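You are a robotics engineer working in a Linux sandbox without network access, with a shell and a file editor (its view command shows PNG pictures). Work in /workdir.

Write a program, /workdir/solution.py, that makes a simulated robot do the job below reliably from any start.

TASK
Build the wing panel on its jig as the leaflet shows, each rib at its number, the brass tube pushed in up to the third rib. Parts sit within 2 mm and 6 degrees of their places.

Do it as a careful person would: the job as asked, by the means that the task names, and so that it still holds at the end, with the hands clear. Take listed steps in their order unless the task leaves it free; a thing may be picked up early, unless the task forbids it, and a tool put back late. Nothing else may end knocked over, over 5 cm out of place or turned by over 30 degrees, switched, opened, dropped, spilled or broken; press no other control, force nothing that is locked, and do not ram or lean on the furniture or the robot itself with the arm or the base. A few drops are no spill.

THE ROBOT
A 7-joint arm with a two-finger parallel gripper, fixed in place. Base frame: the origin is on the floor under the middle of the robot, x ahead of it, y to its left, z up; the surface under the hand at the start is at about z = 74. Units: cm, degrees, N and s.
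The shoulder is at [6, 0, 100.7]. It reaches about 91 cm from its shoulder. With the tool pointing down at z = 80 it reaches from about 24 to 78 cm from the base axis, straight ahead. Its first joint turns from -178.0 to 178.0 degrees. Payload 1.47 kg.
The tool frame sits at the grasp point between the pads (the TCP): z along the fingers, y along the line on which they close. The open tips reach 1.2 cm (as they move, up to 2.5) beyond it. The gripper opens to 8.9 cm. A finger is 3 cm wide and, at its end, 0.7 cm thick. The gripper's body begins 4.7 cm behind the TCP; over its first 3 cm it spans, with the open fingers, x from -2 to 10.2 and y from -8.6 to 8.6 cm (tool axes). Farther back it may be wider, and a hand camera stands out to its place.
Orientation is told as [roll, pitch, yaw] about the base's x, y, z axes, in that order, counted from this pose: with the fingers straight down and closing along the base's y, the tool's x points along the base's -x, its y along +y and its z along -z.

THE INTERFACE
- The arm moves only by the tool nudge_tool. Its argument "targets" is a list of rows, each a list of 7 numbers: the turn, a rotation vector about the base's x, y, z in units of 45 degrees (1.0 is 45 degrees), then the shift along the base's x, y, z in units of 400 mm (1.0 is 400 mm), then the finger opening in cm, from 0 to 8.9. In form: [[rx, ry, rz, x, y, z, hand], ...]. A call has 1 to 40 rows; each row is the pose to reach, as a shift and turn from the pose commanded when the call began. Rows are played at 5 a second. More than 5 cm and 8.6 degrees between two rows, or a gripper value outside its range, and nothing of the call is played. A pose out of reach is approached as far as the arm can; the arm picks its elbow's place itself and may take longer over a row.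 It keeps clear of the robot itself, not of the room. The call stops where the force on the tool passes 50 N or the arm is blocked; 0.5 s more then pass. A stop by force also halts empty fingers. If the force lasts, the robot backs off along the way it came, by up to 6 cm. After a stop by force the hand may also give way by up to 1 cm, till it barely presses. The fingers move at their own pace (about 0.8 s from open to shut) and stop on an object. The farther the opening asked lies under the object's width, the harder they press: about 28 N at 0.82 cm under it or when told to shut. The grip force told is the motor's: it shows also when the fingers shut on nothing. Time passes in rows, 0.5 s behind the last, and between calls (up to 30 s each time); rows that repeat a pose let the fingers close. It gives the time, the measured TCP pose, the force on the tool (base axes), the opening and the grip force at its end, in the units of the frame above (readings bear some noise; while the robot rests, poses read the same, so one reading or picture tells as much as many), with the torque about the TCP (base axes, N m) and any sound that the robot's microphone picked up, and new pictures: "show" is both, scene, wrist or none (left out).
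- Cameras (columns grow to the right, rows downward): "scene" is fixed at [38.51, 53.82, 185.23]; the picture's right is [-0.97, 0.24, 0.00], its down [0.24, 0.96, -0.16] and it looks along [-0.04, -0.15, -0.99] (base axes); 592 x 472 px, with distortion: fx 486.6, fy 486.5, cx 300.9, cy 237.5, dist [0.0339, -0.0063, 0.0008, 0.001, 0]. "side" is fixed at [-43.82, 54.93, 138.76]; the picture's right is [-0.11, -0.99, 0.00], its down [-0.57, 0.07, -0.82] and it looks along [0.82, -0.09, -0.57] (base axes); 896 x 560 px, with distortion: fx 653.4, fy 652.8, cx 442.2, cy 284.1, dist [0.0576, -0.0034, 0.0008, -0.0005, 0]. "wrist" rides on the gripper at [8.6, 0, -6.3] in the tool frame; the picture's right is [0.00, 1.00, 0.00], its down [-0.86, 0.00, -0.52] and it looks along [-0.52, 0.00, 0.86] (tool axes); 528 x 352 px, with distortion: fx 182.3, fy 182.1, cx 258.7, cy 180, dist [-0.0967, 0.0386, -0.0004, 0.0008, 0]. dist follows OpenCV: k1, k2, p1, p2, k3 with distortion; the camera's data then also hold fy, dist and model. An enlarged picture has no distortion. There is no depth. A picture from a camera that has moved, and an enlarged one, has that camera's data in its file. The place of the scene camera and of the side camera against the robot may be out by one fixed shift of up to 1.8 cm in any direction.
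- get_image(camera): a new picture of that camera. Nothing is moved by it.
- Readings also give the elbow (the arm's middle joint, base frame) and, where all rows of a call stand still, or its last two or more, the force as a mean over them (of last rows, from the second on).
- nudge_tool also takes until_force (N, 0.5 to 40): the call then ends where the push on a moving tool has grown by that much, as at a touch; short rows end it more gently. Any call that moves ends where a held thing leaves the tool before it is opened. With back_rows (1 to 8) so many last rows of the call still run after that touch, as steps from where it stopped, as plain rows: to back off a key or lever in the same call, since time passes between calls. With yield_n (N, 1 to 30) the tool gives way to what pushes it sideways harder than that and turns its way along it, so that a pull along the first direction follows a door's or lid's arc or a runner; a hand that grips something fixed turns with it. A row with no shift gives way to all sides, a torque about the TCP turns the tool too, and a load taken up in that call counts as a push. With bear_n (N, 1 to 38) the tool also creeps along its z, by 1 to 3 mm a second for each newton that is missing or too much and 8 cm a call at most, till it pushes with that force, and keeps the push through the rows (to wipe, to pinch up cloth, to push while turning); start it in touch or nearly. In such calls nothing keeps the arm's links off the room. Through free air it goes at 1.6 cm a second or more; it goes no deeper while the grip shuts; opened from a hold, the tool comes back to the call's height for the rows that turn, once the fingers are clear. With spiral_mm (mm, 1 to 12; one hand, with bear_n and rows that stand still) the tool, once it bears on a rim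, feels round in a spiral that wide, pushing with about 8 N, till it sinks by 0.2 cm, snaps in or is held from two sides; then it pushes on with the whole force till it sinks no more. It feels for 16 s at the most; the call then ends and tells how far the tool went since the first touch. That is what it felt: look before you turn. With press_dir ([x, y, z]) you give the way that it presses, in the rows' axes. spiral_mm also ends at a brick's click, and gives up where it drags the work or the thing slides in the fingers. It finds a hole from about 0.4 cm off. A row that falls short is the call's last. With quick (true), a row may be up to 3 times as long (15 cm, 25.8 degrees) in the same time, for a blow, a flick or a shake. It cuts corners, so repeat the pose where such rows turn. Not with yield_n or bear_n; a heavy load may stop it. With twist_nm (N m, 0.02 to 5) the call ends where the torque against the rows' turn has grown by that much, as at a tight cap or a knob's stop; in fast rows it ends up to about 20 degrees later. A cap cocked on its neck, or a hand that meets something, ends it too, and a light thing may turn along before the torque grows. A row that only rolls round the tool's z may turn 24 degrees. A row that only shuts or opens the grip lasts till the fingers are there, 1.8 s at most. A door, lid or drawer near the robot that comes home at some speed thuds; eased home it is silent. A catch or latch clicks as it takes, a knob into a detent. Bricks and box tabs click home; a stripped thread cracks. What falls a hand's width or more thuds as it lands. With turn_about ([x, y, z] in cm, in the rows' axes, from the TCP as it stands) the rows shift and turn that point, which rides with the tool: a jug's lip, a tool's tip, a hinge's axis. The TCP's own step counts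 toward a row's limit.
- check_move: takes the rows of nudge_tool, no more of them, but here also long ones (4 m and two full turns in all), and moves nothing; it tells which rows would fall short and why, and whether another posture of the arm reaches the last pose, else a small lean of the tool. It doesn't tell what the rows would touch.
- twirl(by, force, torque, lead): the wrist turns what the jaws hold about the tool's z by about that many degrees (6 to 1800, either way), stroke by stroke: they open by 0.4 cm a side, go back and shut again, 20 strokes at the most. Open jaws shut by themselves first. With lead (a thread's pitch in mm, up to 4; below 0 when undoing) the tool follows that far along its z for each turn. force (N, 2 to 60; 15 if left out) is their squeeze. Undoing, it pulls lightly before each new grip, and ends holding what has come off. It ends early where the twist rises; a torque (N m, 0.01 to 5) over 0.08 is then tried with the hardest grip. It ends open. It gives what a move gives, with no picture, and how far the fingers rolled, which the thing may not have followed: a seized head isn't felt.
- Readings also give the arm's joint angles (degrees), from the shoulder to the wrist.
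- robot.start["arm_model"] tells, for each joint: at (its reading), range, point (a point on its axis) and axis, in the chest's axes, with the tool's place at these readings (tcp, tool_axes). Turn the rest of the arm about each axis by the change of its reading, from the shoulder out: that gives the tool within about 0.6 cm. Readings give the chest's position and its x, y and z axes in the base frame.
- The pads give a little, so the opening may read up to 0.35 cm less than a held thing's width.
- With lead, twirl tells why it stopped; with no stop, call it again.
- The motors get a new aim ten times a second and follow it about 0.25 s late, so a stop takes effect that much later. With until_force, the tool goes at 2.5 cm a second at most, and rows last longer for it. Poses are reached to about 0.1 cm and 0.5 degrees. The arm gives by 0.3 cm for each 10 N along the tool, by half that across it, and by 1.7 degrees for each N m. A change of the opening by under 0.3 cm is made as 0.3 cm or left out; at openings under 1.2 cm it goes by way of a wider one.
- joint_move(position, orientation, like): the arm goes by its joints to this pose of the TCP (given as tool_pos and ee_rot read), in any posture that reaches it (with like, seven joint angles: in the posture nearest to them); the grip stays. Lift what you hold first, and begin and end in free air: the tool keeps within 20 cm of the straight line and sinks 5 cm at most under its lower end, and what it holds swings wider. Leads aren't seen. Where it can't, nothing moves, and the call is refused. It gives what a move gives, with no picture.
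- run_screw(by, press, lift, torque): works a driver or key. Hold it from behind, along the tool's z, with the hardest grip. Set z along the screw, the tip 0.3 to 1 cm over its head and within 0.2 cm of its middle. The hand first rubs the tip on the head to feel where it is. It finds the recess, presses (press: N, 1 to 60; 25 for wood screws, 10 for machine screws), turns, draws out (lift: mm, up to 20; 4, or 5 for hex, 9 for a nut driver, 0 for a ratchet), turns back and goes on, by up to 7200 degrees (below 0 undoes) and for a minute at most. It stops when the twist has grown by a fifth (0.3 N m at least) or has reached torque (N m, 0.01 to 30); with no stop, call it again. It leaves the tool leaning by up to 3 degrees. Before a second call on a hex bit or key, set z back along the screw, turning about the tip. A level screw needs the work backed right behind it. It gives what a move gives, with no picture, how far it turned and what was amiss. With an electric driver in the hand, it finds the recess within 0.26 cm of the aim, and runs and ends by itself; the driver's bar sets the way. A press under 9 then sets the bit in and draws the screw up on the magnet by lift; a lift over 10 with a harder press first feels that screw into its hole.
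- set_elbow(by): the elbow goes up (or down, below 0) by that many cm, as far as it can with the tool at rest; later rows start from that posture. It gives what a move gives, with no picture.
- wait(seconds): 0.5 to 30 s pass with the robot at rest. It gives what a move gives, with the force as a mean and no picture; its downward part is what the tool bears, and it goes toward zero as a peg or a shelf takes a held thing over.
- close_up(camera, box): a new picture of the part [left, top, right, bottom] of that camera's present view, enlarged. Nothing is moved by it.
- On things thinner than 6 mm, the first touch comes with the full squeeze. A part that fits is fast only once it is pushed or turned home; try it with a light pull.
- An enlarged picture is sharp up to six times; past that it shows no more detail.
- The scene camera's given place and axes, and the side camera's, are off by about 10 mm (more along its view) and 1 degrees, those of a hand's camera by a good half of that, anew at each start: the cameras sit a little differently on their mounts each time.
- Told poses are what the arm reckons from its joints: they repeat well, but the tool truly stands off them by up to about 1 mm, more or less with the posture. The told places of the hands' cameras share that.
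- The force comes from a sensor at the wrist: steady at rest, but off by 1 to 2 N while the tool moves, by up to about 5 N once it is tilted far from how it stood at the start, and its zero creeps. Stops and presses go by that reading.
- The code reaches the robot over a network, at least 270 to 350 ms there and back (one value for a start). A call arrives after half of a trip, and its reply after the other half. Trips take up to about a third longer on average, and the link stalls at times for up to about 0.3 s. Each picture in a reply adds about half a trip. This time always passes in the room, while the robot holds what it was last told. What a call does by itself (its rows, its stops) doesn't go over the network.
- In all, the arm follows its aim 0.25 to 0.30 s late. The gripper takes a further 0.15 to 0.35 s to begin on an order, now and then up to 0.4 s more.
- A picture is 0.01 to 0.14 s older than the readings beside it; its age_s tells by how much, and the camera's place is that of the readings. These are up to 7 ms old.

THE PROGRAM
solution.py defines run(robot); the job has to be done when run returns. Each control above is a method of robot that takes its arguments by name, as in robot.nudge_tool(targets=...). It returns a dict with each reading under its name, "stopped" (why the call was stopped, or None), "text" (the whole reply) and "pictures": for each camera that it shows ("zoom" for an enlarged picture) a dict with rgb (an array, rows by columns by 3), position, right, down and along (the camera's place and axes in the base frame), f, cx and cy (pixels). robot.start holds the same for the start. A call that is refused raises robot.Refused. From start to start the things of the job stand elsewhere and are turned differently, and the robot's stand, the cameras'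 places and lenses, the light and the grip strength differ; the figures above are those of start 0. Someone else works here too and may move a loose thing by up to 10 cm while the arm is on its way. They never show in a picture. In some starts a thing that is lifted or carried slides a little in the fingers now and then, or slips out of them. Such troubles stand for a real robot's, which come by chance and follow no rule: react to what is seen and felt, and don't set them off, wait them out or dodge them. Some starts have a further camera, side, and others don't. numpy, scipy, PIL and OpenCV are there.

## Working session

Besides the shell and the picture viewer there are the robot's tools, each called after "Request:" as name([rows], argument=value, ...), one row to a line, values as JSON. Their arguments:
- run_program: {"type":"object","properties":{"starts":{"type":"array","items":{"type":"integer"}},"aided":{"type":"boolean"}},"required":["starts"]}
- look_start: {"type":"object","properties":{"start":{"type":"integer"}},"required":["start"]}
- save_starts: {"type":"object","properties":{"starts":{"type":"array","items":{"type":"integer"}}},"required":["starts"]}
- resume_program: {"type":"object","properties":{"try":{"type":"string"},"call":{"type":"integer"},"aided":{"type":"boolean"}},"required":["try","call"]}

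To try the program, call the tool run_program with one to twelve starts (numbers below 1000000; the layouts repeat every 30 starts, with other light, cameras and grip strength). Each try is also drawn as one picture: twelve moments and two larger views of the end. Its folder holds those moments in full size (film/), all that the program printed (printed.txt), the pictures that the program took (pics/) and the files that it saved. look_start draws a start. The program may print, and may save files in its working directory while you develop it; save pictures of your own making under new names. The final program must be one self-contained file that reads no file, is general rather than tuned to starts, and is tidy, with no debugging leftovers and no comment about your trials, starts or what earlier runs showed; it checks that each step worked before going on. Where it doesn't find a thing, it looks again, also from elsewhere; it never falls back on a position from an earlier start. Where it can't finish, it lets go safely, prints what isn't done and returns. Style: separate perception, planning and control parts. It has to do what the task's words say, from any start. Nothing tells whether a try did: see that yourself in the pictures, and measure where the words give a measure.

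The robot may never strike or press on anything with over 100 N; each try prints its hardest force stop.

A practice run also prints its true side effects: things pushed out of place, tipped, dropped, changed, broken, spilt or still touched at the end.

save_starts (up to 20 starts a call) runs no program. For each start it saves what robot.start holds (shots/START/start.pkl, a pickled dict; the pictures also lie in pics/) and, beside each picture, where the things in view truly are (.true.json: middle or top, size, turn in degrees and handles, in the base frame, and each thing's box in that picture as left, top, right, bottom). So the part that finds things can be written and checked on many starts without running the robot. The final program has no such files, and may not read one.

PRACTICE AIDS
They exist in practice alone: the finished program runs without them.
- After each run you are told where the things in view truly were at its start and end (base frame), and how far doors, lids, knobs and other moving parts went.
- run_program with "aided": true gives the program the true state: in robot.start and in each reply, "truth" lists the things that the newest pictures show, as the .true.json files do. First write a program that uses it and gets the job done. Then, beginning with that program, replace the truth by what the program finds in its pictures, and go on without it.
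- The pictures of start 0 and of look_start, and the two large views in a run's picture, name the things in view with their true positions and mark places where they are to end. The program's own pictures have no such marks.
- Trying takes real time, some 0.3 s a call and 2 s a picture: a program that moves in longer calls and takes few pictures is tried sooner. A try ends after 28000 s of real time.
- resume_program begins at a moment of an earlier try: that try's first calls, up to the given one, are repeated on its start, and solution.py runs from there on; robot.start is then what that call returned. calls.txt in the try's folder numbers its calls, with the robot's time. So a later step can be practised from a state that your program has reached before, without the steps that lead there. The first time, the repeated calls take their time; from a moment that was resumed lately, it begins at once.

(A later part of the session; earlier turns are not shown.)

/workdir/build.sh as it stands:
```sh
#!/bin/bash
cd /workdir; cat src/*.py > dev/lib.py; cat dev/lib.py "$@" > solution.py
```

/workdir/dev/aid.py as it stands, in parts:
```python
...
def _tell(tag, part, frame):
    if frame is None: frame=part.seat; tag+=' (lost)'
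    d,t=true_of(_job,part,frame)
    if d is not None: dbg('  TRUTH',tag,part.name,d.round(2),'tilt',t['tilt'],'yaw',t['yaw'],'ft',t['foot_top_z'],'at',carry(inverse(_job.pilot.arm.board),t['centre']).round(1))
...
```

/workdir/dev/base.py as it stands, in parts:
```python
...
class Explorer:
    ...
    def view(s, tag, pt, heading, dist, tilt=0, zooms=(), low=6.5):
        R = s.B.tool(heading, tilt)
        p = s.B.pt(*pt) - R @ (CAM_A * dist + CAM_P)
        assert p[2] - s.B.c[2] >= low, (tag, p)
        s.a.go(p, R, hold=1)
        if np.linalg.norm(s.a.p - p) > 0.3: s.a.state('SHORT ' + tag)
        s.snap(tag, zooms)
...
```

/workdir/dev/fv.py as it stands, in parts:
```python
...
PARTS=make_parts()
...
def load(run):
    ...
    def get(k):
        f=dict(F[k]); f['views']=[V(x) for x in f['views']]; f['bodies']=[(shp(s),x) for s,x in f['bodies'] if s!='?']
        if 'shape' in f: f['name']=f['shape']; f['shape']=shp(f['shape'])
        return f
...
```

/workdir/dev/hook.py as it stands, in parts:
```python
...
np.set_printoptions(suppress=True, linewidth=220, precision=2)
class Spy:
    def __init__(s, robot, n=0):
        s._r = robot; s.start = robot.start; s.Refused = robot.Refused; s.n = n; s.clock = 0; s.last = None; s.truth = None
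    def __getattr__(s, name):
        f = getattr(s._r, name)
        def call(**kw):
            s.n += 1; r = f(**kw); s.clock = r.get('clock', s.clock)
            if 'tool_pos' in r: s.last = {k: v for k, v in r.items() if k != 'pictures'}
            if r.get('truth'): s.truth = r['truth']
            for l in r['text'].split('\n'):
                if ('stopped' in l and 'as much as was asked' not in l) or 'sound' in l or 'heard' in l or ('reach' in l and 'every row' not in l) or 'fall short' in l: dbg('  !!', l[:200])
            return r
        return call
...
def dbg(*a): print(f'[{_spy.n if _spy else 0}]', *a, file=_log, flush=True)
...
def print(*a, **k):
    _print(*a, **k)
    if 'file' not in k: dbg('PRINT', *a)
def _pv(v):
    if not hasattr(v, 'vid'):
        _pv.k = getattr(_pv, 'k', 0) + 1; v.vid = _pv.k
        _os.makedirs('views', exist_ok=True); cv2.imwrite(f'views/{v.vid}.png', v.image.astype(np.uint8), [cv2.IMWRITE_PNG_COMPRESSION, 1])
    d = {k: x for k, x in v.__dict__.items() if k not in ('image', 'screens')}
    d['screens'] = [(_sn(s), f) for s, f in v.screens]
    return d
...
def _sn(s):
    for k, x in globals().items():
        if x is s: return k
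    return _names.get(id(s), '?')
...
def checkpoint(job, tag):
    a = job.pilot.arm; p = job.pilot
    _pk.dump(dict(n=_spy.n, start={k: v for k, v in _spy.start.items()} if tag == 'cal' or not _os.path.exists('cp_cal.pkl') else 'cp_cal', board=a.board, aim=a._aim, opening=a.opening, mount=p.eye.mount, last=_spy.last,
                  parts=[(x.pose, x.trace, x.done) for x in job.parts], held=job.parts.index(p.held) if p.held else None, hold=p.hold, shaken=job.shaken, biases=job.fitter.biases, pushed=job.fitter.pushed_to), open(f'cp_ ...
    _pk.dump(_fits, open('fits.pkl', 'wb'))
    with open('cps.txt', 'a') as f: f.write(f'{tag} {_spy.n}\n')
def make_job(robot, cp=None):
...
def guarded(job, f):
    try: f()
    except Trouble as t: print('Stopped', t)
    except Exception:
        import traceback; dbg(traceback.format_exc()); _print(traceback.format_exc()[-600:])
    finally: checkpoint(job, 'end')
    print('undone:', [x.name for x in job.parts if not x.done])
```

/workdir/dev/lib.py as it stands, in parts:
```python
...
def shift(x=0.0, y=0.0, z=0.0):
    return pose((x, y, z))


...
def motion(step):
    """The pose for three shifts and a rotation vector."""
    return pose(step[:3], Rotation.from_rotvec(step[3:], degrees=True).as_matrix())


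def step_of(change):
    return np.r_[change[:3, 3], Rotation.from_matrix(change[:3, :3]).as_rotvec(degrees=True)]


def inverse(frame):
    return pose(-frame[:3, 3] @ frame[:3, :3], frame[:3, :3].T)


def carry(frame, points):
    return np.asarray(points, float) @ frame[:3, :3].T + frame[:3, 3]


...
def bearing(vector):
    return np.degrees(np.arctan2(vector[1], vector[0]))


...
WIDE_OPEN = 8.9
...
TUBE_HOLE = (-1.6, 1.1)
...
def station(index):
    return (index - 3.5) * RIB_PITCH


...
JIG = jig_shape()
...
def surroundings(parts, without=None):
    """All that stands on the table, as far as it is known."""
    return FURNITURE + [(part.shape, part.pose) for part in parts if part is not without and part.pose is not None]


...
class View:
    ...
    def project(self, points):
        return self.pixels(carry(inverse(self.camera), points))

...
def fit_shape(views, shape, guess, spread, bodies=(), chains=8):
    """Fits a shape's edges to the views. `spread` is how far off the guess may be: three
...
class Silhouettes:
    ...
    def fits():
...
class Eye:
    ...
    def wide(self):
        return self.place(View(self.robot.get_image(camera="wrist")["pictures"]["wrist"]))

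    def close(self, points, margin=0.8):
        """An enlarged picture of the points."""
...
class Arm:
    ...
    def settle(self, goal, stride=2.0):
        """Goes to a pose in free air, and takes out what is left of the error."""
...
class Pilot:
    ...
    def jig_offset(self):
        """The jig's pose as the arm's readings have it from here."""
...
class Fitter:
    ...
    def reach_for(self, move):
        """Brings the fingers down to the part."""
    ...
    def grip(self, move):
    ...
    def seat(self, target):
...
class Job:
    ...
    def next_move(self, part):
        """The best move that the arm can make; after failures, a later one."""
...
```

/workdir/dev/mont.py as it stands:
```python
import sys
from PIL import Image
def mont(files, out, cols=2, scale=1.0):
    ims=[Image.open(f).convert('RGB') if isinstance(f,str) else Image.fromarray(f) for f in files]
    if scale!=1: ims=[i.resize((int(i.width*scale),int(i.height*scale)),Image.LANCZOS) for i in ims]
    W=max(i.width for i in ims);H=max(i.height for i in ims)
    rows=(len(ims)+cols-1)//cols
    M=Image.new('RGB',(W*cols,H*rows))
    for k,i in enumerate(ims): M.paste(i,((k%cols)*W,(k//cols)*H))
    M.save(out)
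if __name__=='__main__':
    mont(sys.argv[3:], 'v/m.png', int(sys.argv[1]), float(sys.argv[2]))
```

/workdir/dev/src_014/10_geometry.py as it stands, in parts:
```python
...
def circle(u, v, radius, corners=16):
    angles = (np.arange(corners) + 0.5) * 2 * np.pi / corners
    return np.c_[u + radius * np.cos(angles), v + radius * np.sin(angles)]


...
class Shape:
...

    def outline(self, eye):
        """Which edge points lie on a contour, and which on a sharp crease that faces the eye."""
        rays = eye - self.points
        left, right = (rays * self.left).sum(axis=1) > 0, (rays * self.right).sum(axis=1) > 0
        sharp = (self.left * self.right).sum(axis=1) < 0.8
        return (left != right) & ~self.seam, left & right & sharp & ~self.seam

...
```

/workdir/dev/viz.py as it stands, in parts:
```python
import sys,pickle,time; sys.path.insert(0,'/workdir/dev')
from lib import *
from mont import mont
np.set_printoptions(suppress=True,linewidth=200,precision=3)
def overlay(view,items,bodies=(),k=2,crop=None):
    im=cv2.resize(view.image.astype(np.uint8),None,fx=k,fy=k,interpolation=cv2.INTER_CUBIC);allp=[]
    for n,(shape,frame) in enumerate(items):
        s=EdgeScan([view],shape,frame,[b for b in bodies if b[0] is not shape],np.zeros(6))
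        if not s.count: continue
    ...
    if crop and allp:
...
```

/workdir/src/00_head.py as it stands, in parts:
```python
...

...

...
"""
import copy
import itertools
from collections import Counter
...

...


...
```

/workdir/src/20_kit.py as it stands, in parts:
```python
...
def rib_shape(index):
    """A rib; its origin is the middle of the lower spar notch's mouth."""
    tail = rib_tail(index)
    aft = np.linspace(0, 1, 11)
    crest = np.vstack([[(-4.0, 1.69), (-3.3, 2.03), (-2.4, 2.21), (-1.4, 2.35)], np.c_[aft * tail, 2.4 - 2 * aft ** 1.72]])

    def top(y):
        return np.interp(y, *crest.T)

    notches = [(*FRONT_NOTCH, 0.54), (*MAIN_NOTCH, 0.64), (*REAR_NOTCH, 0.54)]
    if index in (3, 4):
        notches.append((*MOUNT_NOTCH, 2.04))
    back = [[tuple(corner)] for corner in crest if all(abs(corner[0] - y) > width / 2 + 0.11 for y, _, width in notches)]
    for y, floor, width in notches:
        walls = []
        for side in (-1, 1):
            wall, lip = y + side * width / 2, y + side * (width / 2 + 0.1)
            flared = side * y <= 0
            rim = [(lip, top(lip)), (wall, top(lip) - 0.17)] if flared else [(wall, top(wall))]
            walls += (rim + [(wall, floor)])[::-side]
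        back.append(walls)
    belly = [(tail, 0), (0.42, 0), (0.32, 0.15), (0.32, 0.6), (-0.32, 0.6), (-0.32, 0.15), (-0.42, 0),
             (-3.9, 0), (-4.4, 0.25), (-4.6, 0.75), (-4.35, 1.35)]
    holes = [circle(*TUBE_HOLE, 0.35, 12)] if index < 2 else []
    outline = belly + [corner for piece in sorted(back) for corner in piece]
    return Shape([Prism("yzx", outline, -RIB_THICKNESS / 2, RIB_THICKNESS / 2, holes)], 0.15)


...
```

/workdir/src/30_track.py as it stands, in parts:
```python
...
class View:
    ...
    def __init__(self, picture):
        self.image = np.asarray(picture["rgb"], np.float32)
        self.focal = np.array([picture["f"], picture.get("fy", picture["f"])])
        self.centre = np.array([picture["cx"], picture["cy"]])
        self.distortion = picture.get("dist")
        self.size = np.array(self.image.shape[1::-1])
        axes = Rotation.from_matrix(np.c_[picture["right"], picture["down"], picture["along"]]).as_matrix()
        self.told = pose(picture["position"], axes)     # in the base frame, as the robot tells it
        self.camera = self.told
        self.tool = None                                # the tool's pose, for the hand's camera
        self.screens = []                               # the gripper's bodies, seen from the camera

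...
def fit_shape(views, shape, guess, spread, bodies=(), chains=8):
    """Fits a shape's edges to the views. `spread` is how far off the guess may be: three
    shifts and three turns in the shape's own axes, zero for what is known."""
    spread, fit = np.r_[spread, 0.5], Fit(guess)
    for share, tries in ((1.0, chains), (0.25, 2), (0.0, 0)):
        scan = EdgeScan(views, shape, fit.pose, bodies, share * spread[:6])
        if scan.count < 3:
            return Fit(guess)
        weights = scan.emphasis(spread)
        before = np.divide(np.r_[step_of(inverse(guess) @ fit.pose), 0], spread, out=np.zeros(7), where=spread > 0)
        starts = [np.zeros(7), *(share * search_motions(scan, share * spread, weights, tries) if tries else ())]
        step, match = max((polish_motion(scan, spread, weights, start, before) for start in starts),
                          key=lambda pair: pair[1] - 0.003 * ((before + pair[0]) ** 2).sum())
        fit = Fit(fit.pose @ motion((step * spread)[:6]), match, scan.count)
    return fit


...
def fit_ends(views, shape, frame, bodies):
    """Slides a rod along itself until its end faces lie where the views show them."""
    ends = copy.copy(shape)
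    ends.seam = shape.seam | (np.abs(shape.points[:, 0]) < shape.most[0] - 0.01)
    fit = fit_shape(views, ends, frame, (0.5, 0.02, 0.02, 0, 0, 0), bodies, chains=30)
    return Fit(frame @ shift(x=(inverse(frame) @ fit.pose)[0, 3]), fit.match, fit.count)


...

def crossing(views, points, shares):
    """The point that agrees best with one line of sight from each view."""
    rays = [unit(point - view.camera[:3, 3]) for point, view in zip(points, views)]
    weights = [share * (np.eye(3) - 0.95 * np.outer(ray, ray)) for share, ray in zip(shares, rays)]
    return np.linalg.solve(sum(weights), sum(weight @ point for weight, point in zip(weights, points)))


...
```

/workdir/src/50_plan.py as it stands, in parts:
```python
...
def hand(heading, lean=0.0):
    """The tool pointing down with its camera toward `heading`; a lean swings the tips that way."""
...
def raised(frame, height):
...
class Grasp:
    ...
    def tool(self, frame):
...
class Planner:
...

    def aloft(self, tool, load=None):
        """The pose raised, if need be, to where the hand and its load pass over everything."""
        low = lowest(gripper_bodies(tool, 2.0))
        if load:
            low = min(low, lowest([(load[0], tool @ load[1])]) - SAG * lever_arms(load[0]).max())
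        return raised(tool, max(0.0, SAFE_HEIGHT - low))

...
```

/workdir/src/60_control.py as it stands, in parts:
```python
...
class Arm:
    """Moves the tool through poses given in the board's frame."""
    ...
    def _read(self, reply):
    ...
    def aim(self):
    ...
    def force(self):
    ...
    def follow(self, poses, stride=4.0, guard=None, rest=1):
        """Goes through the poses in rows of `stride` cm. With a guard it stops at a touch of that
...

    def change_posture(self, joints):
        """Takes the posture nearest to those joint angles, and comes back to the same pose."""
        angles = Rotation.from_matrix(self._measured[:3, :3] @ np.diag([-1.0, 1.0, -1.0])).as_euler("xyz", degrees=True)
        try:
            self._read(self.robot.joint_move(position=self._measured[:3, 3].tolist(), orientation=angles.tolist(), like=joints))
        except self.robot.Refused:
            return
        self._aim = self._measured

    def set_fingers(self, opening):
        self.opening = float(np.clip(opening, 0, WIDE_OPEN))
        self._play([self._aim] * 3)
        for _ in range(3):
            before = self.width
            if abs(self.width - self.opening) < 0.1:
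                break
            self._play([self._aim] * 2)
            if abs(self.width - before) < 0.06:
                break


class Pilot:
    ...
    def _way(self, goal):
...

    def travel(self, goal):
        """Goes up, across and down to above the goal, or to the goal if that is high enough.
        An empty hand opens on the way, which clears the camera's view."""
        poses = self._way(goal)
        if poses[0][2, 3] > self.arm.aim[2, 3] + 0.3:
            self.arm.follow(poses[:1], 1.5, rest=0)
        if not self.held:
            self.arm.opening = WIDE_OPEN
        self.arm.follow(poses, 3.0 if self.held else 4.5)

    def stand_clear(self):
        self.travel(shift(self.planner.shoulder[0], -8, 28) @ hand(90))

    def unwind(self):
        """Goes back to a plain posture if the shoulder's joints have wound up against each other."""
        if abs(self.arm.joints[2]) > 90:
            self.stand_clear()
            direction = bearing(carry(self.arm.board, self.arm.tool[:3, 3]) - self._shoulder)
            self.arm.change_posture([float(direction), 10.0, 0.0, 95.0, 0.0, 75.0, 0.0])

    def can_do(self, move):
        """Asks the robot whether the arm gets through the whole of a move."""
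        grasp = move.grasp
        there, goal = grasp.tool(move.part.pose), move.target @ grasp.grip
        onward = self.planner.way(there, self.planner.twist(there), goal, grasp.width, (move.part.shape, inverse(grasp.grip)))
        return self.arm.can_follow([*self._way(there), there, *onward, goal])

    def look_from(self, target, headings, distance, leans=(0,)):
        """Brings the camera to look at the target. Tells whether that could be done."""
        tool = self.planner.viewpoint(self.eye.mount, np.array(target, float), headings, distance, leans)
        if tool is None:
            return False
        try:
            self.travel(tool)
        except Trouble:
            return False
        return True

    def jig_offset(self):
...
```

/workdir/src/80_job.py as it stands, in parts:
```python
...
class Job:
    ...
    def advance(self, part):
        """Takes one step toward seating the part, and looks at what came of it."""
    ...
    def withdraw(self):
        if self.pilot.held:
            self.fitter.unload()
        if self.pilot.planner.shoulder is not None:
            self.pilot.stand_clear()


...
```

```bash
cd /workdir && python3 - <<'E'
import re
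p='src/60_control.py'; s=open(p).read()
a=s.index("    def change_posture"); b=s.index("    def set_fingers")
s=s[:a]+'''    def change_posture(self, goal, joints):
        """Goes to a pose in free air by the joints, into the posture nearest to those joint angles."""
        goal = self.board @ goal
        angles = Rotation.from_matrix(goal[:3, :3] @ np.diag([-1.0, 1.0, -1.0])).as_euler("xyz", degrees=True)
        try:
            self._read(self.robot.joint_move(position=goal[:3, 3].tolist(), orientation=angles.tolist(), like=joints))
        except self.robot.Refused:
            return
        self._aim = self._measured

'''+s[b:]
a=s.index("    def travel(self, goal)"); b=s.index("    def can_do")
s=s[:a]+'''    def travel(self, goal):
        """Goes up, across and down to above the goal, or to the goal if that is high enough.
        An empty hand opens on the way, which clears the camera's view."""
        self.unwind()
        poses = self._way(goal)
        if poses[0][2, 3] > self.arm.aim[2, 3] + 0.3:
            self.arm.follow(poses[:1], 1.5, rest=0)
        if not self.held:
            self.arm.opening = WIDE_OPEN
        self.arm.follow(poses, 3.0 if self.held else 4.5)

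    def unwind(self):
        """Takes an empty hand back to a plain posture if the shoulder's joints have wound up against each other."""
        arm, home = self.arm, self.planner.clear_pose()
        if not self.held and (abs(arm.joints[0]) > 130 or abs(arm.joints[2]) > 100):
            aloft = self.planner.aloft(arm.aim)
            with contextlib.suppress(Trouble):
                arm.follow([aloft, raised(aloft, max(0.0, home[2, 3] - 6 - aloft[2, 3]))], 2.0)
            if arm.tool[2, 3] > aloft[2, 3] - 1:
                direction = bearing(carry(arm.board, home[:3, 3]) - self._shoulder)
                arm.change_posture(home, [float(direction), 10.0, 0.0, 95.0, 0.0, 75.0, 0.0])

'''+s[b:]
s=s.replace('''        if tool is None:
            return False
        try:
            self.travel(tool)
        except Trouble:
            return False
        return True
''','''        for _ in range(0 if tool is None else 2):
            with contextlib.suppress(Trouble):
                self.travel(tool)
                return True
        return False
''')
open(p,'w').write(s)
p='src/00_head.py'; s=open(p).read(); s=s.replace("import copy\n","import contextlib\nimport copy\n"); open(p,'w').write(s)
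p='src/50_plan.py'; s=open(p).read()
s=s.replace('''    def aloft(self, tool, load=None):''','''    def clear_pose(self):
        """A pose high over the board, straight ahead of the shoulder."""
        return shift(self.shoulder[0], 0, 30) @ hand(90)

    def aloft(self, tool, load=None):''')
open(p,'w').write(s)
p='src/80_job.py'; s=open(p).read()
s=s.replace("            self.pilot.stand_clear()","            self.pilot.travel(self.pilot.planner.clear_pose())")
open(p,'w').write(s)
p='src/30_track.py'; s=open(p).read()
s=s.replace("    for share, tries in ((1.0, chains), (0.25, 2), (0.0, 0)):\n","    for share, tries in ((1.0, chains), (0.25, 2), (0.0, 0)) if views else ():\n")
open(p,'w').write(s)
h=open('dev/hook.py').read()
h=h.replace("            if r.get('truth'): s.truth = r['truth']\n","            if r.get('truth'): s.truth = r['truth']; watch(r['truth'])\n")
h=h.replace("class Spy:","""_seen = []
def watch(truth):
    if _job is None or _job.pilot.planner.shoulder is None: return
    for t in truth:
        c = np.array(t['centre'], float); L = round(max(t['size']), 1)
        same = [o for o in _seen if o['name'] == t['name'] and abs(o['L'] - L) < .35]
        o = min(same, key=lambda o: np.linalg.norm(o['c'] - c), default=None)
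        if o is None or (len(same) < 2 and ('spar' in t['name'] or 'stringer' in t['name']) and np.linalg.norm(o['c'] - c) > 1.5 and sum(x['name'] == t['name'] for x in truth) > 1):
            _seen.append(dict(name=t['name'], L=L, c=c, tilt=t['tilt'])); continue
        d = np.linalg.norm(o['c'] - c)
        if d > .135 or abs(o['tilt'] - t['tilt']) >= 2:
            B = inverse(_job.pilot.arm.board)
            if d < 1.0 or not _job.pilot.held: dbg('  WATCH', t['name'], L, carry(B, o['c']).round(2), '->', carry(B, c).round(2), 'tilt', o['tilt'], '->', t['tilt'])
            o.update(c=c, tilt=t['tilt'])
_job = None
class Spy:""")
open('dev/hook.py','w').write(h)
E
cat > dev/e2.py <<'E'
def run(robot):
    job = make_job(robot, '015_start3/cp_14_1')
    f0 = Arm.follow
    def f(s, poses, *a, **k):
        r = f0(s, poses, *a, **k)
        if s.tool[2,3] < 8 and s.tool[0,3] > -31:
            job.pilot.eye.wide()
            T=[t for t in _spy.truth]; B=inverse(s.board)
            dbg('  at', s.tool[:3,3], 'f', s.force.round(1), 'w', s.width, *[f"{t['name'][:6]}{max(t['size']):.0f} {carry(B,t['centre'])[[0,2]].round(2)} {t['tilt']}" for t in T if t['name'] in ('joiner tube','spruce spar') or (t['name']=='panel rib' and max(t['size'])>15.3)])
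        return r
    Arm.follow = f
    def go():
        for k in range(3): job.advance(job.parts[-1])
    guarded(job, go)
E
./build.sh dev/hook.py dev/aid.py dev/e2.py; grep 14_ runs/015_start3/cps.txt
```

```text
14_1 543
14_2 564
14_3 579
```

Request:
resume_program(try="015_start3", call=543, aided=true)

```text
start 3: the program ran to its end; ended at 1092 s after 64 calls; force stops 0; side effects: none; picture: runs/016_start3/film.png
truly, at the start (base frame, cm): panel rib middle [59.1, 24.2, 77.3], turned -45.0 degrees; panel rib middle [15.5, 67.4, 77.3], turned -45.0 degrees; panel rib middle [7.8, 74.5, 77.3], turned -45.0 degrees; panel rib middle [65.7, 16.1, 77.3], turned -45.0 degrees; panel rib middle [18.3, 62.9, 77.3], turned -45.0 degrees; panel rib middle [61.5, 19.2, 77.3], turned -45.0 degrees; panel rib middle [10.5, 69.7, 77.3], turned -45.0 degrees; panel rib middle [53.6, 26.0, 77.3], turned -45.0 degrees; spruce spar middle [22.5, 31.0, 77.0], turned -45.0 degrees; spruce spar middle [24.7, 33.2, 77.0], turned -45.0 degrees; carbon stringer middle [26.9, 35.4, 76.9], turned -45.0 degrees; carbon stringer middle [29.1, 37.6, 76.9], turned -45.0 degrees; servo mount middle [66.4, 27.9, 76.0], turned 46.0 degrees; aileron servo middle [54.2, 6.2, 76.9], turned -70.0 degrees; joiner tube middle [2.8, 56.6, 76.9], turned -45.0 degrees; wing board middle [33.2, 41.7, 75.5], turned -45.0 degrees
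truly, at the end (base frame, cm): panel rib middle [27.3, 58.0, 79.3], turned -45.0 degrees; panel rib middle [30.2, 54.5, 79.3], turned -45.0 degrees; panel rib middle [33.1, 51.1, 79.3], turned -45.0 degrees; panel rib middle [36.0, 47.7, 79.3], turned -45.0 degrees; panel rib middle [38.9, 44.2, 79.3], turned -45.0 degrees; panel rib middle [41.9, 40.8, 79.3], turned -45.0 degrees; panel rib middle [44.8, 37.3, 79.3], turned -45.0 degrees; panel rib middle [47.7, 33.9, 79.3], turned -45.0 degrees; spruce spar middle [35.9, 43.8, 80.2], turned -45.0 degrees; spruce spar middle [35.5, 44.1, 78.4], turned -45.0 degrees; carbon stringer middle [33.5, 41.8, 79.9], turned -45.0 degrees; carbon stringer middle [38.6, 47.0, 79.4], turned -45.0 degrees; servo mount middle [37.1, 45.5, 79.0], turned 135.0 degrees; aileron servo middle [37.2, 45.5, 79.6], turned -45.0 degrees; joiner tube middle [25.1, 52.3, 79.1], turned -46.0 degrees; wing board middle [33.2, 41.7, 75.5], turned -45.0 degrees
undone: []
```

```bash
cd /workdir; grep -v "jig_offset\|fit#" runs/016_start3/debug.txt | cut -c1-260
```

```text
[543] == joiner tube step 0 clock 0 cpu 2 joints [  4.  49.  60.  80. -37.  90.  21.]
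[544] MOVE joiner tube seat from [-32.1 -11.1   1.4   0.    0.    0.1] grip [-6.2 -0.   2. ] hd -180 tilt [-0.  0.  0.] op 1.9
[546]   TRUTH sighted joiner tube [-0.21 -0.12  0.09] tilt 15 yaw -45.0 ft [76.5, 77.3] at [-32.1 -11.2   1.4]
[554]   TRUTH gripped joiner tube [-0.21 -0.06  0.08] tilt 15 yaw -46.0 ft [76.5, 77.3] at [-32.1 -11.2   1.4]
[558]   TRUTH in hand joiner tube [-0.18 -0.03  0.08] tilt 16 yaw -45.0 ft [82.4, 83.2] at [-23.    1.6   7.3]
[560]   at [-28.98   1.65   5.76] f [-0.1  0.6  0.2] w 0.56 panel 17 [-15.76   3.82] 0 panel 16 [-11.3    3.82] 0 panel 16 [-6.78  3.82] 0 spruce36 [-0.05  4.72] 0 spruce36 [-0.12  2.92] 0 joiner12 [-23.03   3.82] 16
[561]   WATCH joiner tube 12.0 [-23.03   1.57   3.82] -> [-22.96   1.64   3.72] tilt 16 -> 15
[562]   at [-28.98   1.67   5.67] f [0.1 0.8 0.1] w 0.56 panel 17 [-15.76   3.82] 0 panel 16 [-11.3    3.82] 0 panel 16 [-6.78  3.82] 0 spruce36 [-0.05  4.72] 0 spruce36 [-0.12  2.92] 0 joiner12 [-22.96   3.72] 15
[563]   WATCH joiner tube 12.0 [-22.96   1.64   3.72] -> [-22.96   1.64   3.92] tilt 15 -> 15
[564]   at [-28.99   1.67   5.82] f [-0.1  0.7 -0.1] w 0.56 panel 17 [-15.76   3.82] 0 panel 16 [-11.3    3.82] 0 panel 16 [-6.78  3.82] 0 spruce36 [-0.05  4.72] 0 spruce36 [-0.12  2.92] 0 joiner12 [-22.96   3.82] 15
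[565]   WATCH panel rib 17.1 [-15.76   7.17   3.82] -> [-15.69   7.1    3.82] tilt 0 -> 7
[565]   WATCH panel rib 16.3 [-11.3    6.82   3.82] -> [-11.16   6.82   3.82] tilt 0 -> 7
[565]   WATCH spruce spar 36.0 [-0.05  3.24  4.72] -> [0.09 3.24 4.72] tilt 0 -> 0
[565]   WATCH carbon stringer 36.0 [-0.05  0.13  4.32] -> [0.1  0.13 4.42] tilt 0 -> 0
[565]   WATCH carbon stringer 36.0 [-0.06  7.48  3.82] -> [0.01 7.41 3.92] tilt 0 -> 0
[566]   WATCH panel rib 16.3 [-11.16   6.82   3.82] -> [-11.23   6.75   3.92] tilt 7 -> 6
[566]   WATCH spruce spar 36.0 [0.09 3.24 4.72] -> [0.37 3.24 4.82] tilt 0 -> 0
[567]   at [-20.45   1.66   5.81] f [-0.1  0.6  0.1] w 0.56 panel 17 [-15.69   3.82] 6 panel 16 [-11.23   3.92] 6 panel 16 [-6.78  3.82] 0 spruce36 [0.37 4.82] 0 spruce36 [-0.12  2.92] 0 joiner12 [-14.47   3.82] 15
[568]   WATCH panel rib 17.1 [-15.69   7.1    3.82] -> [-15.76   7.17   3.82] tilt 7 -> 0
[568]   WATCH joiner tube 12.0 [-14.47   1.65   3.82] -> [-14.47   1.65   3.62] tilt 15 -> 15
[568] == joiner tube step 0 clock 1029.8 cpu 3 joints [ 27.  60.  69.  93. -59.  70. -26.]
[573]   at [-22.79   1.66   5.74] f [0.1 0.4 0.3] w 0.0 panel 17 [-15.76   3.82] 0 panel 16 [-11.23   3.82] 6 panel 16 [-6.78  3.82] 0 spruce36 [0.37 4.72] 0 spruce36 [-0.12  2.92] 0 joiner12 [-14.47   3.62] 15
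[575]   at [-22.78   1.67   5.76] f [-0.   0.5  0.4] w 0.0 panel 17 [-15.76   3.82] 0 panel 16 [-11.23   3.82] 6 panel 16 [-6.78  3.82] 0 spruce36 [0.37 4.72] 0 spruce36 [-0.12  2.92] 0 joiner12 [-14.47   3.62] 15
[577]   at [-22.78   1.69   5.68] f [-0.3  0.8  0.5] w 0.0 panel 17 [-15.76   3.82] 0 panel 16 [-11.23   3.82] 6 panel 16 [-6.78  3.82] 0 spruce36 [0.37 4.72] 0 spruce36 [-0.12  2.92] 0 joiner12 [-14.47   3.62] 15
[579]   at [-22.7    1.74   5.68] f [-0.5  0.6  0.4] w 0.0 panel 17 [-15.76   3.82] 0 panel 16 [-11.23   3.82] 6 panel 16 [-6.78  3.82] 0 spruce36 [0.37 4.72] 0 spruce36 [-0.12  2.92] 0 joiner12 [-14.47   3.62] 15
[580]   WATCH joiner tube 12.0 [-14.47   1.65   3.62] -> [-13.27   1.58   3.72] tilt 15 -> 15
[581]   at [-20.81   1.77   5.72] f [-0.2  0.2  0.2] w 0.0 panel 17 [-15.76   3.82] 0 panel 16 [-11.23   3.82] 5 panel 16 [-6.78  3.82] 0 spruce36 [0.37 4.72] 0 spruce36 [-0.12  2.92] 0 joiner12 [-13.27   3.62] 15
[583]   at [-21.81   1.76   5.76] f [0.2 0.5 0.4] w 0.0 panel 17 [-15.76   3.82] 0 panel 16 [-11.23   3.82] 5 panel 16 [-6.78  3.82] 0 spruce36 [0.37 4.72] 0 spruce36 [-0.12  2.92] 0 joiner12 [-13.27   3.62] 15
[590]   TRUTH inspected OK joiner tube [-1.05 -0.12  0.  ] tilt 15 yaw -46.0 ft [78.8, 79.5] at [-13.3   1.6   3.6]
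[590] == joiner tube step 0 clock 1063.5 cpu 4 joints [  18.    8.   58.  139. -103.   27.  122.]
[594]   at [-21.41   1.69   5.72] f [-0.1  0.7  0.4] w 0.0 panel 17 [-15.76   3.82] 0 panel 16 [-11.23   3.82] 5 panel 16 [-6.78  3.82] 0 spruce36 [0.37 4.72] 0 spruce36 [-0.12  2.92] 0 joiner12 [-13.27   3.62] 15
[596]   at [-21.41   1.69   5.71] f [-0.2  0.7  0.3] w 0.0 panel 17 [-15.76   3.82] 0 panel 16 [-11.23   3.82] 5 panel 16 [-6.78  3.82] 0 spruce36 [0.37 4.72] 0 spruce36 [-0.12  2.92] 0 joiner12 [-13.27   3.62] 15
[598]   at [-21.47   1.78   5.7 ] f [-0.   0.4  0.2] w 0.0 panel 17 [-15.76   3.82] 0 panel 16 [-11.23   3.82] 5 panel 16 [-6.78  3.82] 0 spruce36 [0.37 4.72] 0 spruce36 [-0.12  2.92] 0 joiner12 [-13.27   3.62] 15
[600]   at [-22.49   1.69   5.71] f [-0.1  0.7  0.1] w 0.0 panel 17 [-15.76   3.82] 0 panel 16 [-11.23   3.82] 5 panel 16 [-6.78  3.82] 0 spruce36 [0.37 4.72] 0 spruce36 [-0.12  2.92] 0 joiner12 [-13.27   3.62] 15
[607]   TRUTH inspected OK joiner tube [-1.07 -0.13 -0.01] tilt 15 yaw -46.0 ft [78.8, 79.5] at [-13.3   1.6   3.6]
[607] PRINT undone: []
```

```bash
cd /workdir
cat > dev/u4.py <<'E'
import sys; sys.path.insert(0,'/workdir/dev')
from fv import *
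import glob
np.set_printoptions(suppress=True, precision=2, linewidth=200)
for run in sys.argv[1:]:
    F=pickle.load(open(glob.glob(f'/workdir/runs/{run}*')[0]+'/fits.pkl','rb')); get=load(run); seen=set(); R=[]
    for k,f in enumerate(F):
        if f['who']=='wide/inspect':
            g=None
            for j,x in enumerate(f['views']):
                if x['vid'] in seen: continue
                seen.add(x['vid']); g=g or get(k); v=g['views'][j]
                fit=fit_shape([v],JIG,np.eye(4),(0.08,0.08,0.0,0.0,0.0,0.1),g['bodies']+[(g['shape'],g['pose'])])
                c=v.camera[:3,3]+v.camera[:3,2]*19
                d=v.project(carry(fit.pose,c))-v.project(c)
                R.append([*(d*182/v.focal[0]),*(carry(fit.pose,c)-c)[:2],bearing(v.tool[:3,0]),v.focal[0]/182,fit.match,fit.count])
    R=np.array(R)
    for h in (135,45,90):
        S=R[np.abs(R[:,4]-h)<20]; print(run,h,len(S),'mean',S.mean(0),'sd',S.std(0)[:4])
E
python3 dev/u4.py 015_start3 015_start0; cat runs/015_start3/pics/674_zoom.json; echo; cat runs/015_start3/pics/675_wrist.json
```

```text
015_start3 135 16 mean [  0.24   0.17   0.04   0.   134.93   3.38   0.77 289.12] sd [0.13 0.1  0.02 0.01]
015_start3 45 16 mean [  0.48   0.2    0.01  -0.06  45.08   3.53   0.8  230.06] sd [0.07 0.13 0.02 0.01]
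015_start3 90 37 mean [  0.45   0.16   0.05  -0.02  90.1    3.69   0.72 246.38] sd [0.16 0.13 0.02 0.02]
015_start0 135 16 mean [  0.25   0.2    0.04   0.   134.86   3.33   0.81 268.06] sd [0.1  0.11 0.01 0.01]
015_start0 45 16 mean [  0.45   0.22   0.01  -0.06  44.93   3.49   0.84 231.12] sd [0.11 0.08 0.02 0.01]
015_start0 90 28 mean [  0.37   0.2    0.04  -0.02  90.06   3.6    0.75 252.25] sd [0.16 0.12 0.02 0.01]
{"position": [42.7, 33.78, 97.01], "right": [0.7085, -0.7057, 0.0012], "down": [-0.6841, -0.6873, -0.2444], "along": [0.1733, 0.1723, -0.9697], "f": 464.9, "cx": 262.1, "cy": 153.7, "age_s": 0.118}
{"position": [42.71, 33.79, 97.01], "right": [0.7085, -0.7058, 0.0009], "down": [-0.6843, -0.6872, -0.2442], "along": [0.1729, 0.1724, -0.9697], "f": 182.3, "cx": 258.7, "cy": 180.0, "fy": 182.1, "dist": [-0.0967, 0.0386, -0.0004, 0.0008, 0], "model": "radial", "age_s": 0.099}
```

```bash
cd /workdir && python3 - <<'E'
p='src/30_track.py'; s=open(p).read()
s=s.replace('self.centre = np.array([picture["cx"], picture["cy"]])','self.centre = np.array([picture["cx"], picture["cy"]]) - 0.5      # counted from the first pixel\'s middle')
open(p,'w').write(s)
E
cat > dev/e2.py <<'E'
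def run(robot):
    job = make_job(robot, '015_start3/cp_14_1'); p=job.pilot; a=p.arm; F=job.fitter; tube=job.parts[-1]; W1=job.parts[1]
    p.eye.mount = p.eye.mount @ motion(np.r_[0,0,0,np.degrees(.5/182),-np.degrees(.5/182),0])
    def go():
        m=job.next_move(tube); F.reach_for(m); F.grip(m); a.follow([raised(a.aim,1.2)],.4,rest=0)
        def goal(d): return shift(x=station(0)-.15-d-6-tube.seat[0,3])@tube.seat@inverse(p.hold)
        p.travel(goal(3)); jo=p.jig_offset()
        for d in (3,2,1.0,.4):
            a.settle(jo@goal(d))
            v=p.eye.close([carry(W1.seat,(0,*TUBE_HOLE))],.5); tip=carry(v.tool@p.hold,(6,0,0))
            _fits.append(dict(who='x',views=[_pv(v)],shape='joiner tube',pose=v.tool@p.hold,hold=p.hold,bodies=surroundings(job.parts) and [(_sn(s),x) for s,x in surroundings(job.parts)]))
            dbg('fit#',len(_fits)-1,'tip',tip,'tool',step_of(inverse(jo@goal(d))@a.tool)); _tell('in hand',tube,v.tool@p.hold)
        checkpoint(job,'held')
    guarded(job, go)
E
./build.sh dev/hook.py dev/aid.py dev/e2.py
```

```text
(no output)
```

Request:
resume_program(try="015_start3", call=543, aided=true)

```text
start 3: the program ran to its end; ended at 1025 s after 30 calls; force stops 0; side effects: wing joiner is still touched; picture: runs/017_start3/film.png
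truly, at the start (base frame, cm): panel rib middle [59.1, 24.2, 77.3], turned -45.0 degrees; panel rib middle [15.5, 67.4, 77.3], turned -45.0 degrees; panel rib middle [7.8, 74.5, 77.3], turned -45.0 degrees; panel rib middle [65.7, 16.1, 77.3], turned -45.0 degrees; panel rib middle [18.3, 62.9, 77.3], turned -45.0 degrees; panel rib middle [61.5, 19.2, 77.3], turned -45.0 degrees; panel rib middle [10.5, 69.7, 77.3], turned -45.0 degrees; panel rib middle [53.6, 26.0, 77.3], turned -45.0 degrees; spruce spar middle [22.5, 31.0, 77.0], turned -45.0 degrees; spruce spar middle [24.7, 33.2, 77.0], turned -45.0 degrees; carbon stringer middle [26.9, 35.4, 76.9], turned -45.0 degrees; carbon stringer middle [29.1, 37.6, 76.9], turned -45.0 degrees; servo mount middle [66.4, 27.9, 76.0], turned 46.0 degrees; aileron servo middle [54.2, 6.2, 76.9], turned -70.0 degrees; joiner tube middle [2.8, 56.6, 76.9], turned -45.0 degrees; wing board middle [33.2, 41.7, 75.5], turned -45.0 degrees
truly, at the end (base frame, cm): panel rib middle [27.3, 58.0, 79.3], turned -45.0 degrees; panel rib middle [30.2, 54.6, 79.3], turned -45.0 degrees; panel rib middle [33.1, 51.1, 79.3], turned -45.0 degrees; panel rib middle [36.0, 47.7, 79.3], turned -45.0 degrees; panel rib middle [38.9, 44.2, 79.3], turned -45.0 degrees; panel rib middle [41.9, 40.8, 79.3], turned -45.0 degrees; panel rib middle [44.8, 37.3, 79.3], turned -45.0 degrees; panel rib middle [47.7, 33.9, 79.3], turned -45.0 degrees; spruce spar middle [35.6, 44.1, 80.2], turned -45.0 degrees; spruce spar middle [35.5, 44.1, 78.4], turned -45.0 degrees; carbon stringer middle [33.4, 41.9, 79.8], turned -45.0 degrees; carbon stringer middle [38.6, 47.1, 79.3], turned -45.0 degrees; servo mount middle [37.1, 45.5, 79.0],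 turned 135.0 degrees; aileron servo middle [37.2, 45.5, 79.6], turned -45.0 degrees; joiner tube middle [18.6, 58.9, 79.3], turned -45.0 degrees; wing board middle [33.2, 41.7, 75.5], turned -45.0 degrees
undone: ['joiner tube']
```

```bash
cd /workdir; grep  "fit#\|TRUTH" runs/017_start3/debug.txt | cut -c1-200; cat > dev/u5.py <<'E'
import sys; sys.path.insert(0,'/workdir/dev')
from fv import *
get=load(sys.argv[1]); ims=[]
for n in sys.argv[2:]:
    f=get(int(n)); v=f['views'][0]; c=v.project(carry(PARTS[1].seat,(0,*TUBE_HOLE))).astype(int)
    crop=(c[0]-75,c[1]-70,c[0]+75,c[1]+90)
    ims.append(cv2.resize(v.image.astype(np.uint8)[crop[1]:crop[3],crop[0]:crop[2]],None,fx=2.5,fy=2.5,interpolation=cv2.INTER_CUBIC))
mont(ims,'/workdir/v/m.png',4)
E
python3 dev/u5.py 017 $(grep -o "fit# [0-9]*" runs/017_start3/debug.txt | cut -d' ' -f2); sed -n 1,30p dev/viz.py
```

```text
[546]   fit#0 wide/sight_closely joiner tube d [ 0.14  0.02  0.   -0.    0.02 -0.06] m 0.66 187
[546]   fit#1 wide/sight_closely joiner tube d [ 0.17  0.02 -0.09 -0.    0.55 -0.17] m 0.72 179
[546]   fit#2 ends/sight_closely ? d [ 0.03  0.   -0.    0.    0.    0.  ] m 0.53 27
[546]   TRUTH sighted joiner tube [-0.19 -0.08  0.09] tilt 15 yaw -45.0 ft [76.5, 77.3] at [-32.1 -11.2   1.4]
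[554]   TRUTH gripped joiner tube [-0.13 -0.05  0.19] tilt 15 yaw -45.0 ft [76.6, 77.3] at [-32.  -11.1   1.5]
[558]   fit#3 jig_offset JIG d [-0.   -0.05 -0.   -0.   -0.    0.06] m 0.71 81
[558]   TRUTH in hand joiner tube [-0.14 -0.08  0.11] tilt 15 yaw -45.0 ft [82.4, 83.2] at [-25.    1.7   7.3]
[562] fit# 4 tip [-18.87   1.64   3.63] tool [-0.    0.04 -0.    0.1  -0.04  0.35]
[562]   TRUTH in hand joiner tube [-0.21 -0.04  0.18] tilt 15 yaw -45.0 ft [78.9, 79.7] at [-25.1   1.6   3.8]
[565] fit# 5 tip [-17.92   1.75   3.63] tool [ 0.03  0.01  0.02  0.1  -0.04 -0.15]
[565]   TRUTH in hand joiner tube [-0.17 -0.09  0.18] tilt 15 yaw -45.0 ft [78.9, 79.7] at [-24.1   1.6   3.8]
[569] fit# 6 tip [-16.93   1.68   3.67] tool [ 0.04 -0.06 -0.01 -0.    0.16 -0.15]
[569]   TRUTH in hand joiner tube [-0.24 -0.1   0.13] tilt 15 yaw -45.0 ft [78.9, 79.7] at [-23.2   1.6   3.8]
[573] fit# 7 tip [-16.32   1.71   3.7 ] tool [ 0.07 -0.02  0.02  0.4  -0.14 -0.15]
[573]   TRUTH in hand joiner tube [-0.21 -0.06  0.13] tilt 14 yaw -45.0 ft [78.9, 79.8] at [-22.5   1.6   3.8]
import sys,pickle,time; sys.path.insert(0,'/workdir/dev')
from lib import *
from mont import mont
np.set_printoptions(suppress=True,linewidth=200,precision=3)
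def overlay(view,items,bodies=(),k=2,crop=None):
    im=cv2.resize(view.image.astype(np.uint8),None,fx=k,fy=k,interpolation=cv2.INTER_CUBIC);allp=[]
    for n,(shape,frame) in enumerate(items):
        s=EdgeScan([view],shape,frame,[b for b in bodies if b[0] is not shape],np.zeros(6))
        if not s.count: continue
        m,w=s.marks(np.zeros(s.count),.7);good=w*np.exp(-.5*(m/.9)**2)>.4
        for p,g in zip(s.pixels,good): cv2.circle(im,tuple(np.rint(((p+.5)*k-.5)*16).astype(int)),10,(0,255,0) if g else (255,0,255),-1,cv2.LINE_AA,4)
        allp.append(s.pixels)
    if crop and allp:
        c=((np.vstack(allp).min(0)+np.vstack(allp).max(0))/2*k).astype(int);w,h=crop
        x=int(np.clip(c[0]-w//2,0,max(0,im.shape[1]-w)));y=int(np.clip(c[1]-h//2,0,max(0,im.shape[0]-h)));im=im[y:y+h,x:x+w]
    return im
```

View /workdir/v/m.png

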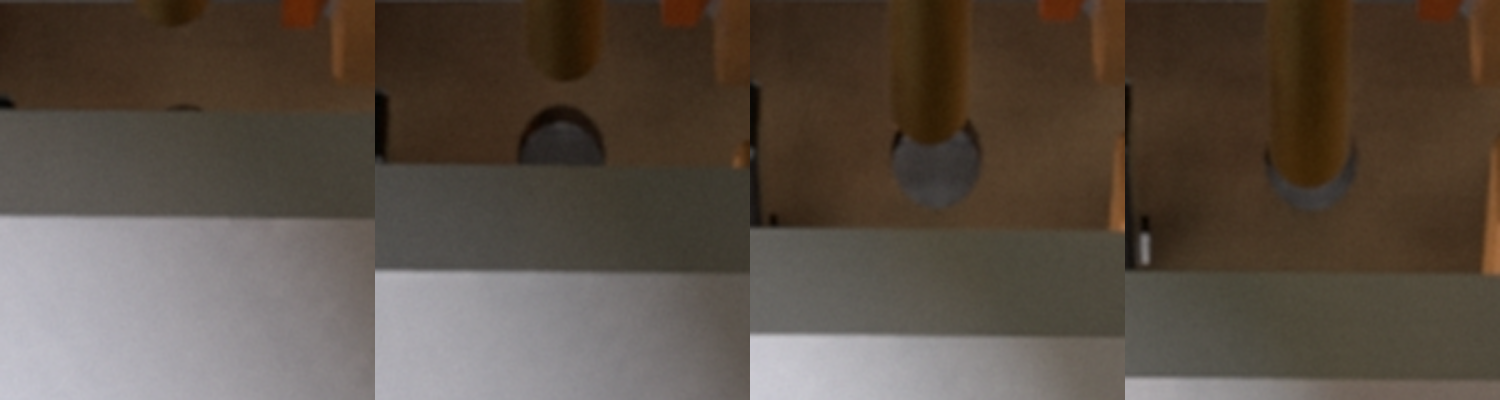

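```bash
cd /workdir && python3 - <<'E'
p='src/10_geometry.py'; s=open(p).read()
s=s.replace('''    def outline(self, eye):''','''    def detail(self, kept):
        """The same body, with only those edge points left to be looked for."""
        result = copy.copy(self)
        result.seam = self.seam | ~kept
        return result

    def outline(self, eye):''')
open(p,'w').write(s)
p='src/30_track.py'; s=open(p).read()
s=s.replace('''    ends = copy.copy(shape)
    ends.seam = shape.seam | (np.abs(shape.points[:, 0]) < shape.most[0] - 0.01)
''','''    ends = shape.detail(np.abs(shape.points[:, 0]) > shape.most[0] - 0.01)
''')
s=s.replace('''def crossing(''','''def hole_offset(view, rib, tube, frame):
    """Where a rib's hole lies against the tip of the tube, which is held at that pose just before it;
    None if the view doesn't show both."""
    spread = (0, 0.12, 0.12, 0, 0, 0)
    tip = fit_shape([view], tube.shape.detail(tube.shape.points[:, 0] > tube.shape.most[0] - 0.8), frame, spread)
    rim = rib.shape.detail(np.linalg.norm(rib.shape.points[:, 1:] - TUBE_HOLE, axis=1) < 0.4)
    hole = fit_shape([view], rim, rib.seat, spread, [(tube.shape, tip.pose)])
    if min(tip.match, hole.match) < 0.4:
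        return None
    return carry(hole.pose, (0, *TUBE_HOLE)) - carry(tip.pose, (tube.shape.most[0], 0, 0))


def crossing(''')
open(p,'w').write(s)
p='src/20_kit.py'; s=open(p).read()
s=s.replace("circle(*TUBE_HOLE, 0.35, 12)","circle(*TUBE_HOLE, 0.35, 28)")
open(p,'w').write(s)
E
./build.sh; cat > dev/u5.py <<'E'
import sys; sys.path.insert(0,'/workdir/dev')
from fv import *
get=load(sys.argv[1]); ims=[]; tube=PARTS[-1]; rib=PARTS[1]
for n in sys.argv[2:]:
    f=get(int(n)); v=f['views'][0]; c=v.project(carry(PARTS[1].seat,(0,*TUBE_HOLE))).astype(int)
    frame=f['pose']; spread = (0, 0.12, 0.12, 0, 0, 0)
    if len(sys.argv)<6: v.screens=[]
    t=tube.shape.detail(tube.shape.points[:, 0] > tube.shape.most[0] - 0.8); tip = fit_shape([v], t, frame, spread)
    rim = rib.shape.detail(np.linalg.norm(rib.shape.points[:, 1:] - TUBE_HOLE, axis=1) < 0.4)
    hole = fit_shape([v], rim, rib.seat, spread, [(tube.shape, tip.pose)])
    print(n, step_of(inverse(frame)@tip.pose)[:3], tip.match, tip.count, step_of(inverse(rib.seat)@hole.pose)[:3], hole.match, hole.count, hole_offset(v,rib,tube,frame))
    k=4; im=overlay(v,[(t,tip.pose),(rim,hole.pose)],[(tube.shape,tip.pose)],k)
    ims.append(im[(c[1]-55)*k:(c[1]+40)*k,(c[0]-45)*k:(c[0]+45)*k])
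mont(ims,'/workdir/v/m.png',4)
E
python3 dev/u5.py 017 6 7 6 7; python3 dev/u5.py 017 6 7
```

```text
6 [ 0.    -0.049  0.028] 0.5218001618190732 21 [ 0.    -0.021 -0.073] 0.6936977604354329 27 [ 1.18   0.049 -0.072]
7 [ 0.    -0.053  0.023] 0.581340119985801 21 [ 0.    -0.032 -0.061] 0.5318735388300293 22 [ 0.57   0.009 -0.082]
6 [ 0.    -0.049  0.028] 0.5218001618190732 21 [ 0.    -0.021 -0.073] 0.6936977604354329 27 [ 1.18   0.049 -0.072]
7 [ 0.    -0.053  0.023] 0.581340119985801 21 [ 0.    -0.032 -0.061] 0.5318735388300293 22 [ 0.57   0.009 -0.082]
6 [ 0.    -0.049  0.028] 0.5218001618190732 21 [ 0.    -0.021 -0.073] 0.6936977604354329 27 [ 1.18   0.049 -0.072]
7 [ 0.    -0.053  0.023] 0.581340119985801 21 [ 0.    -0.032 -0.061] 0.5318735388300293 22 [ 0.57   0.009 -0.082]
```

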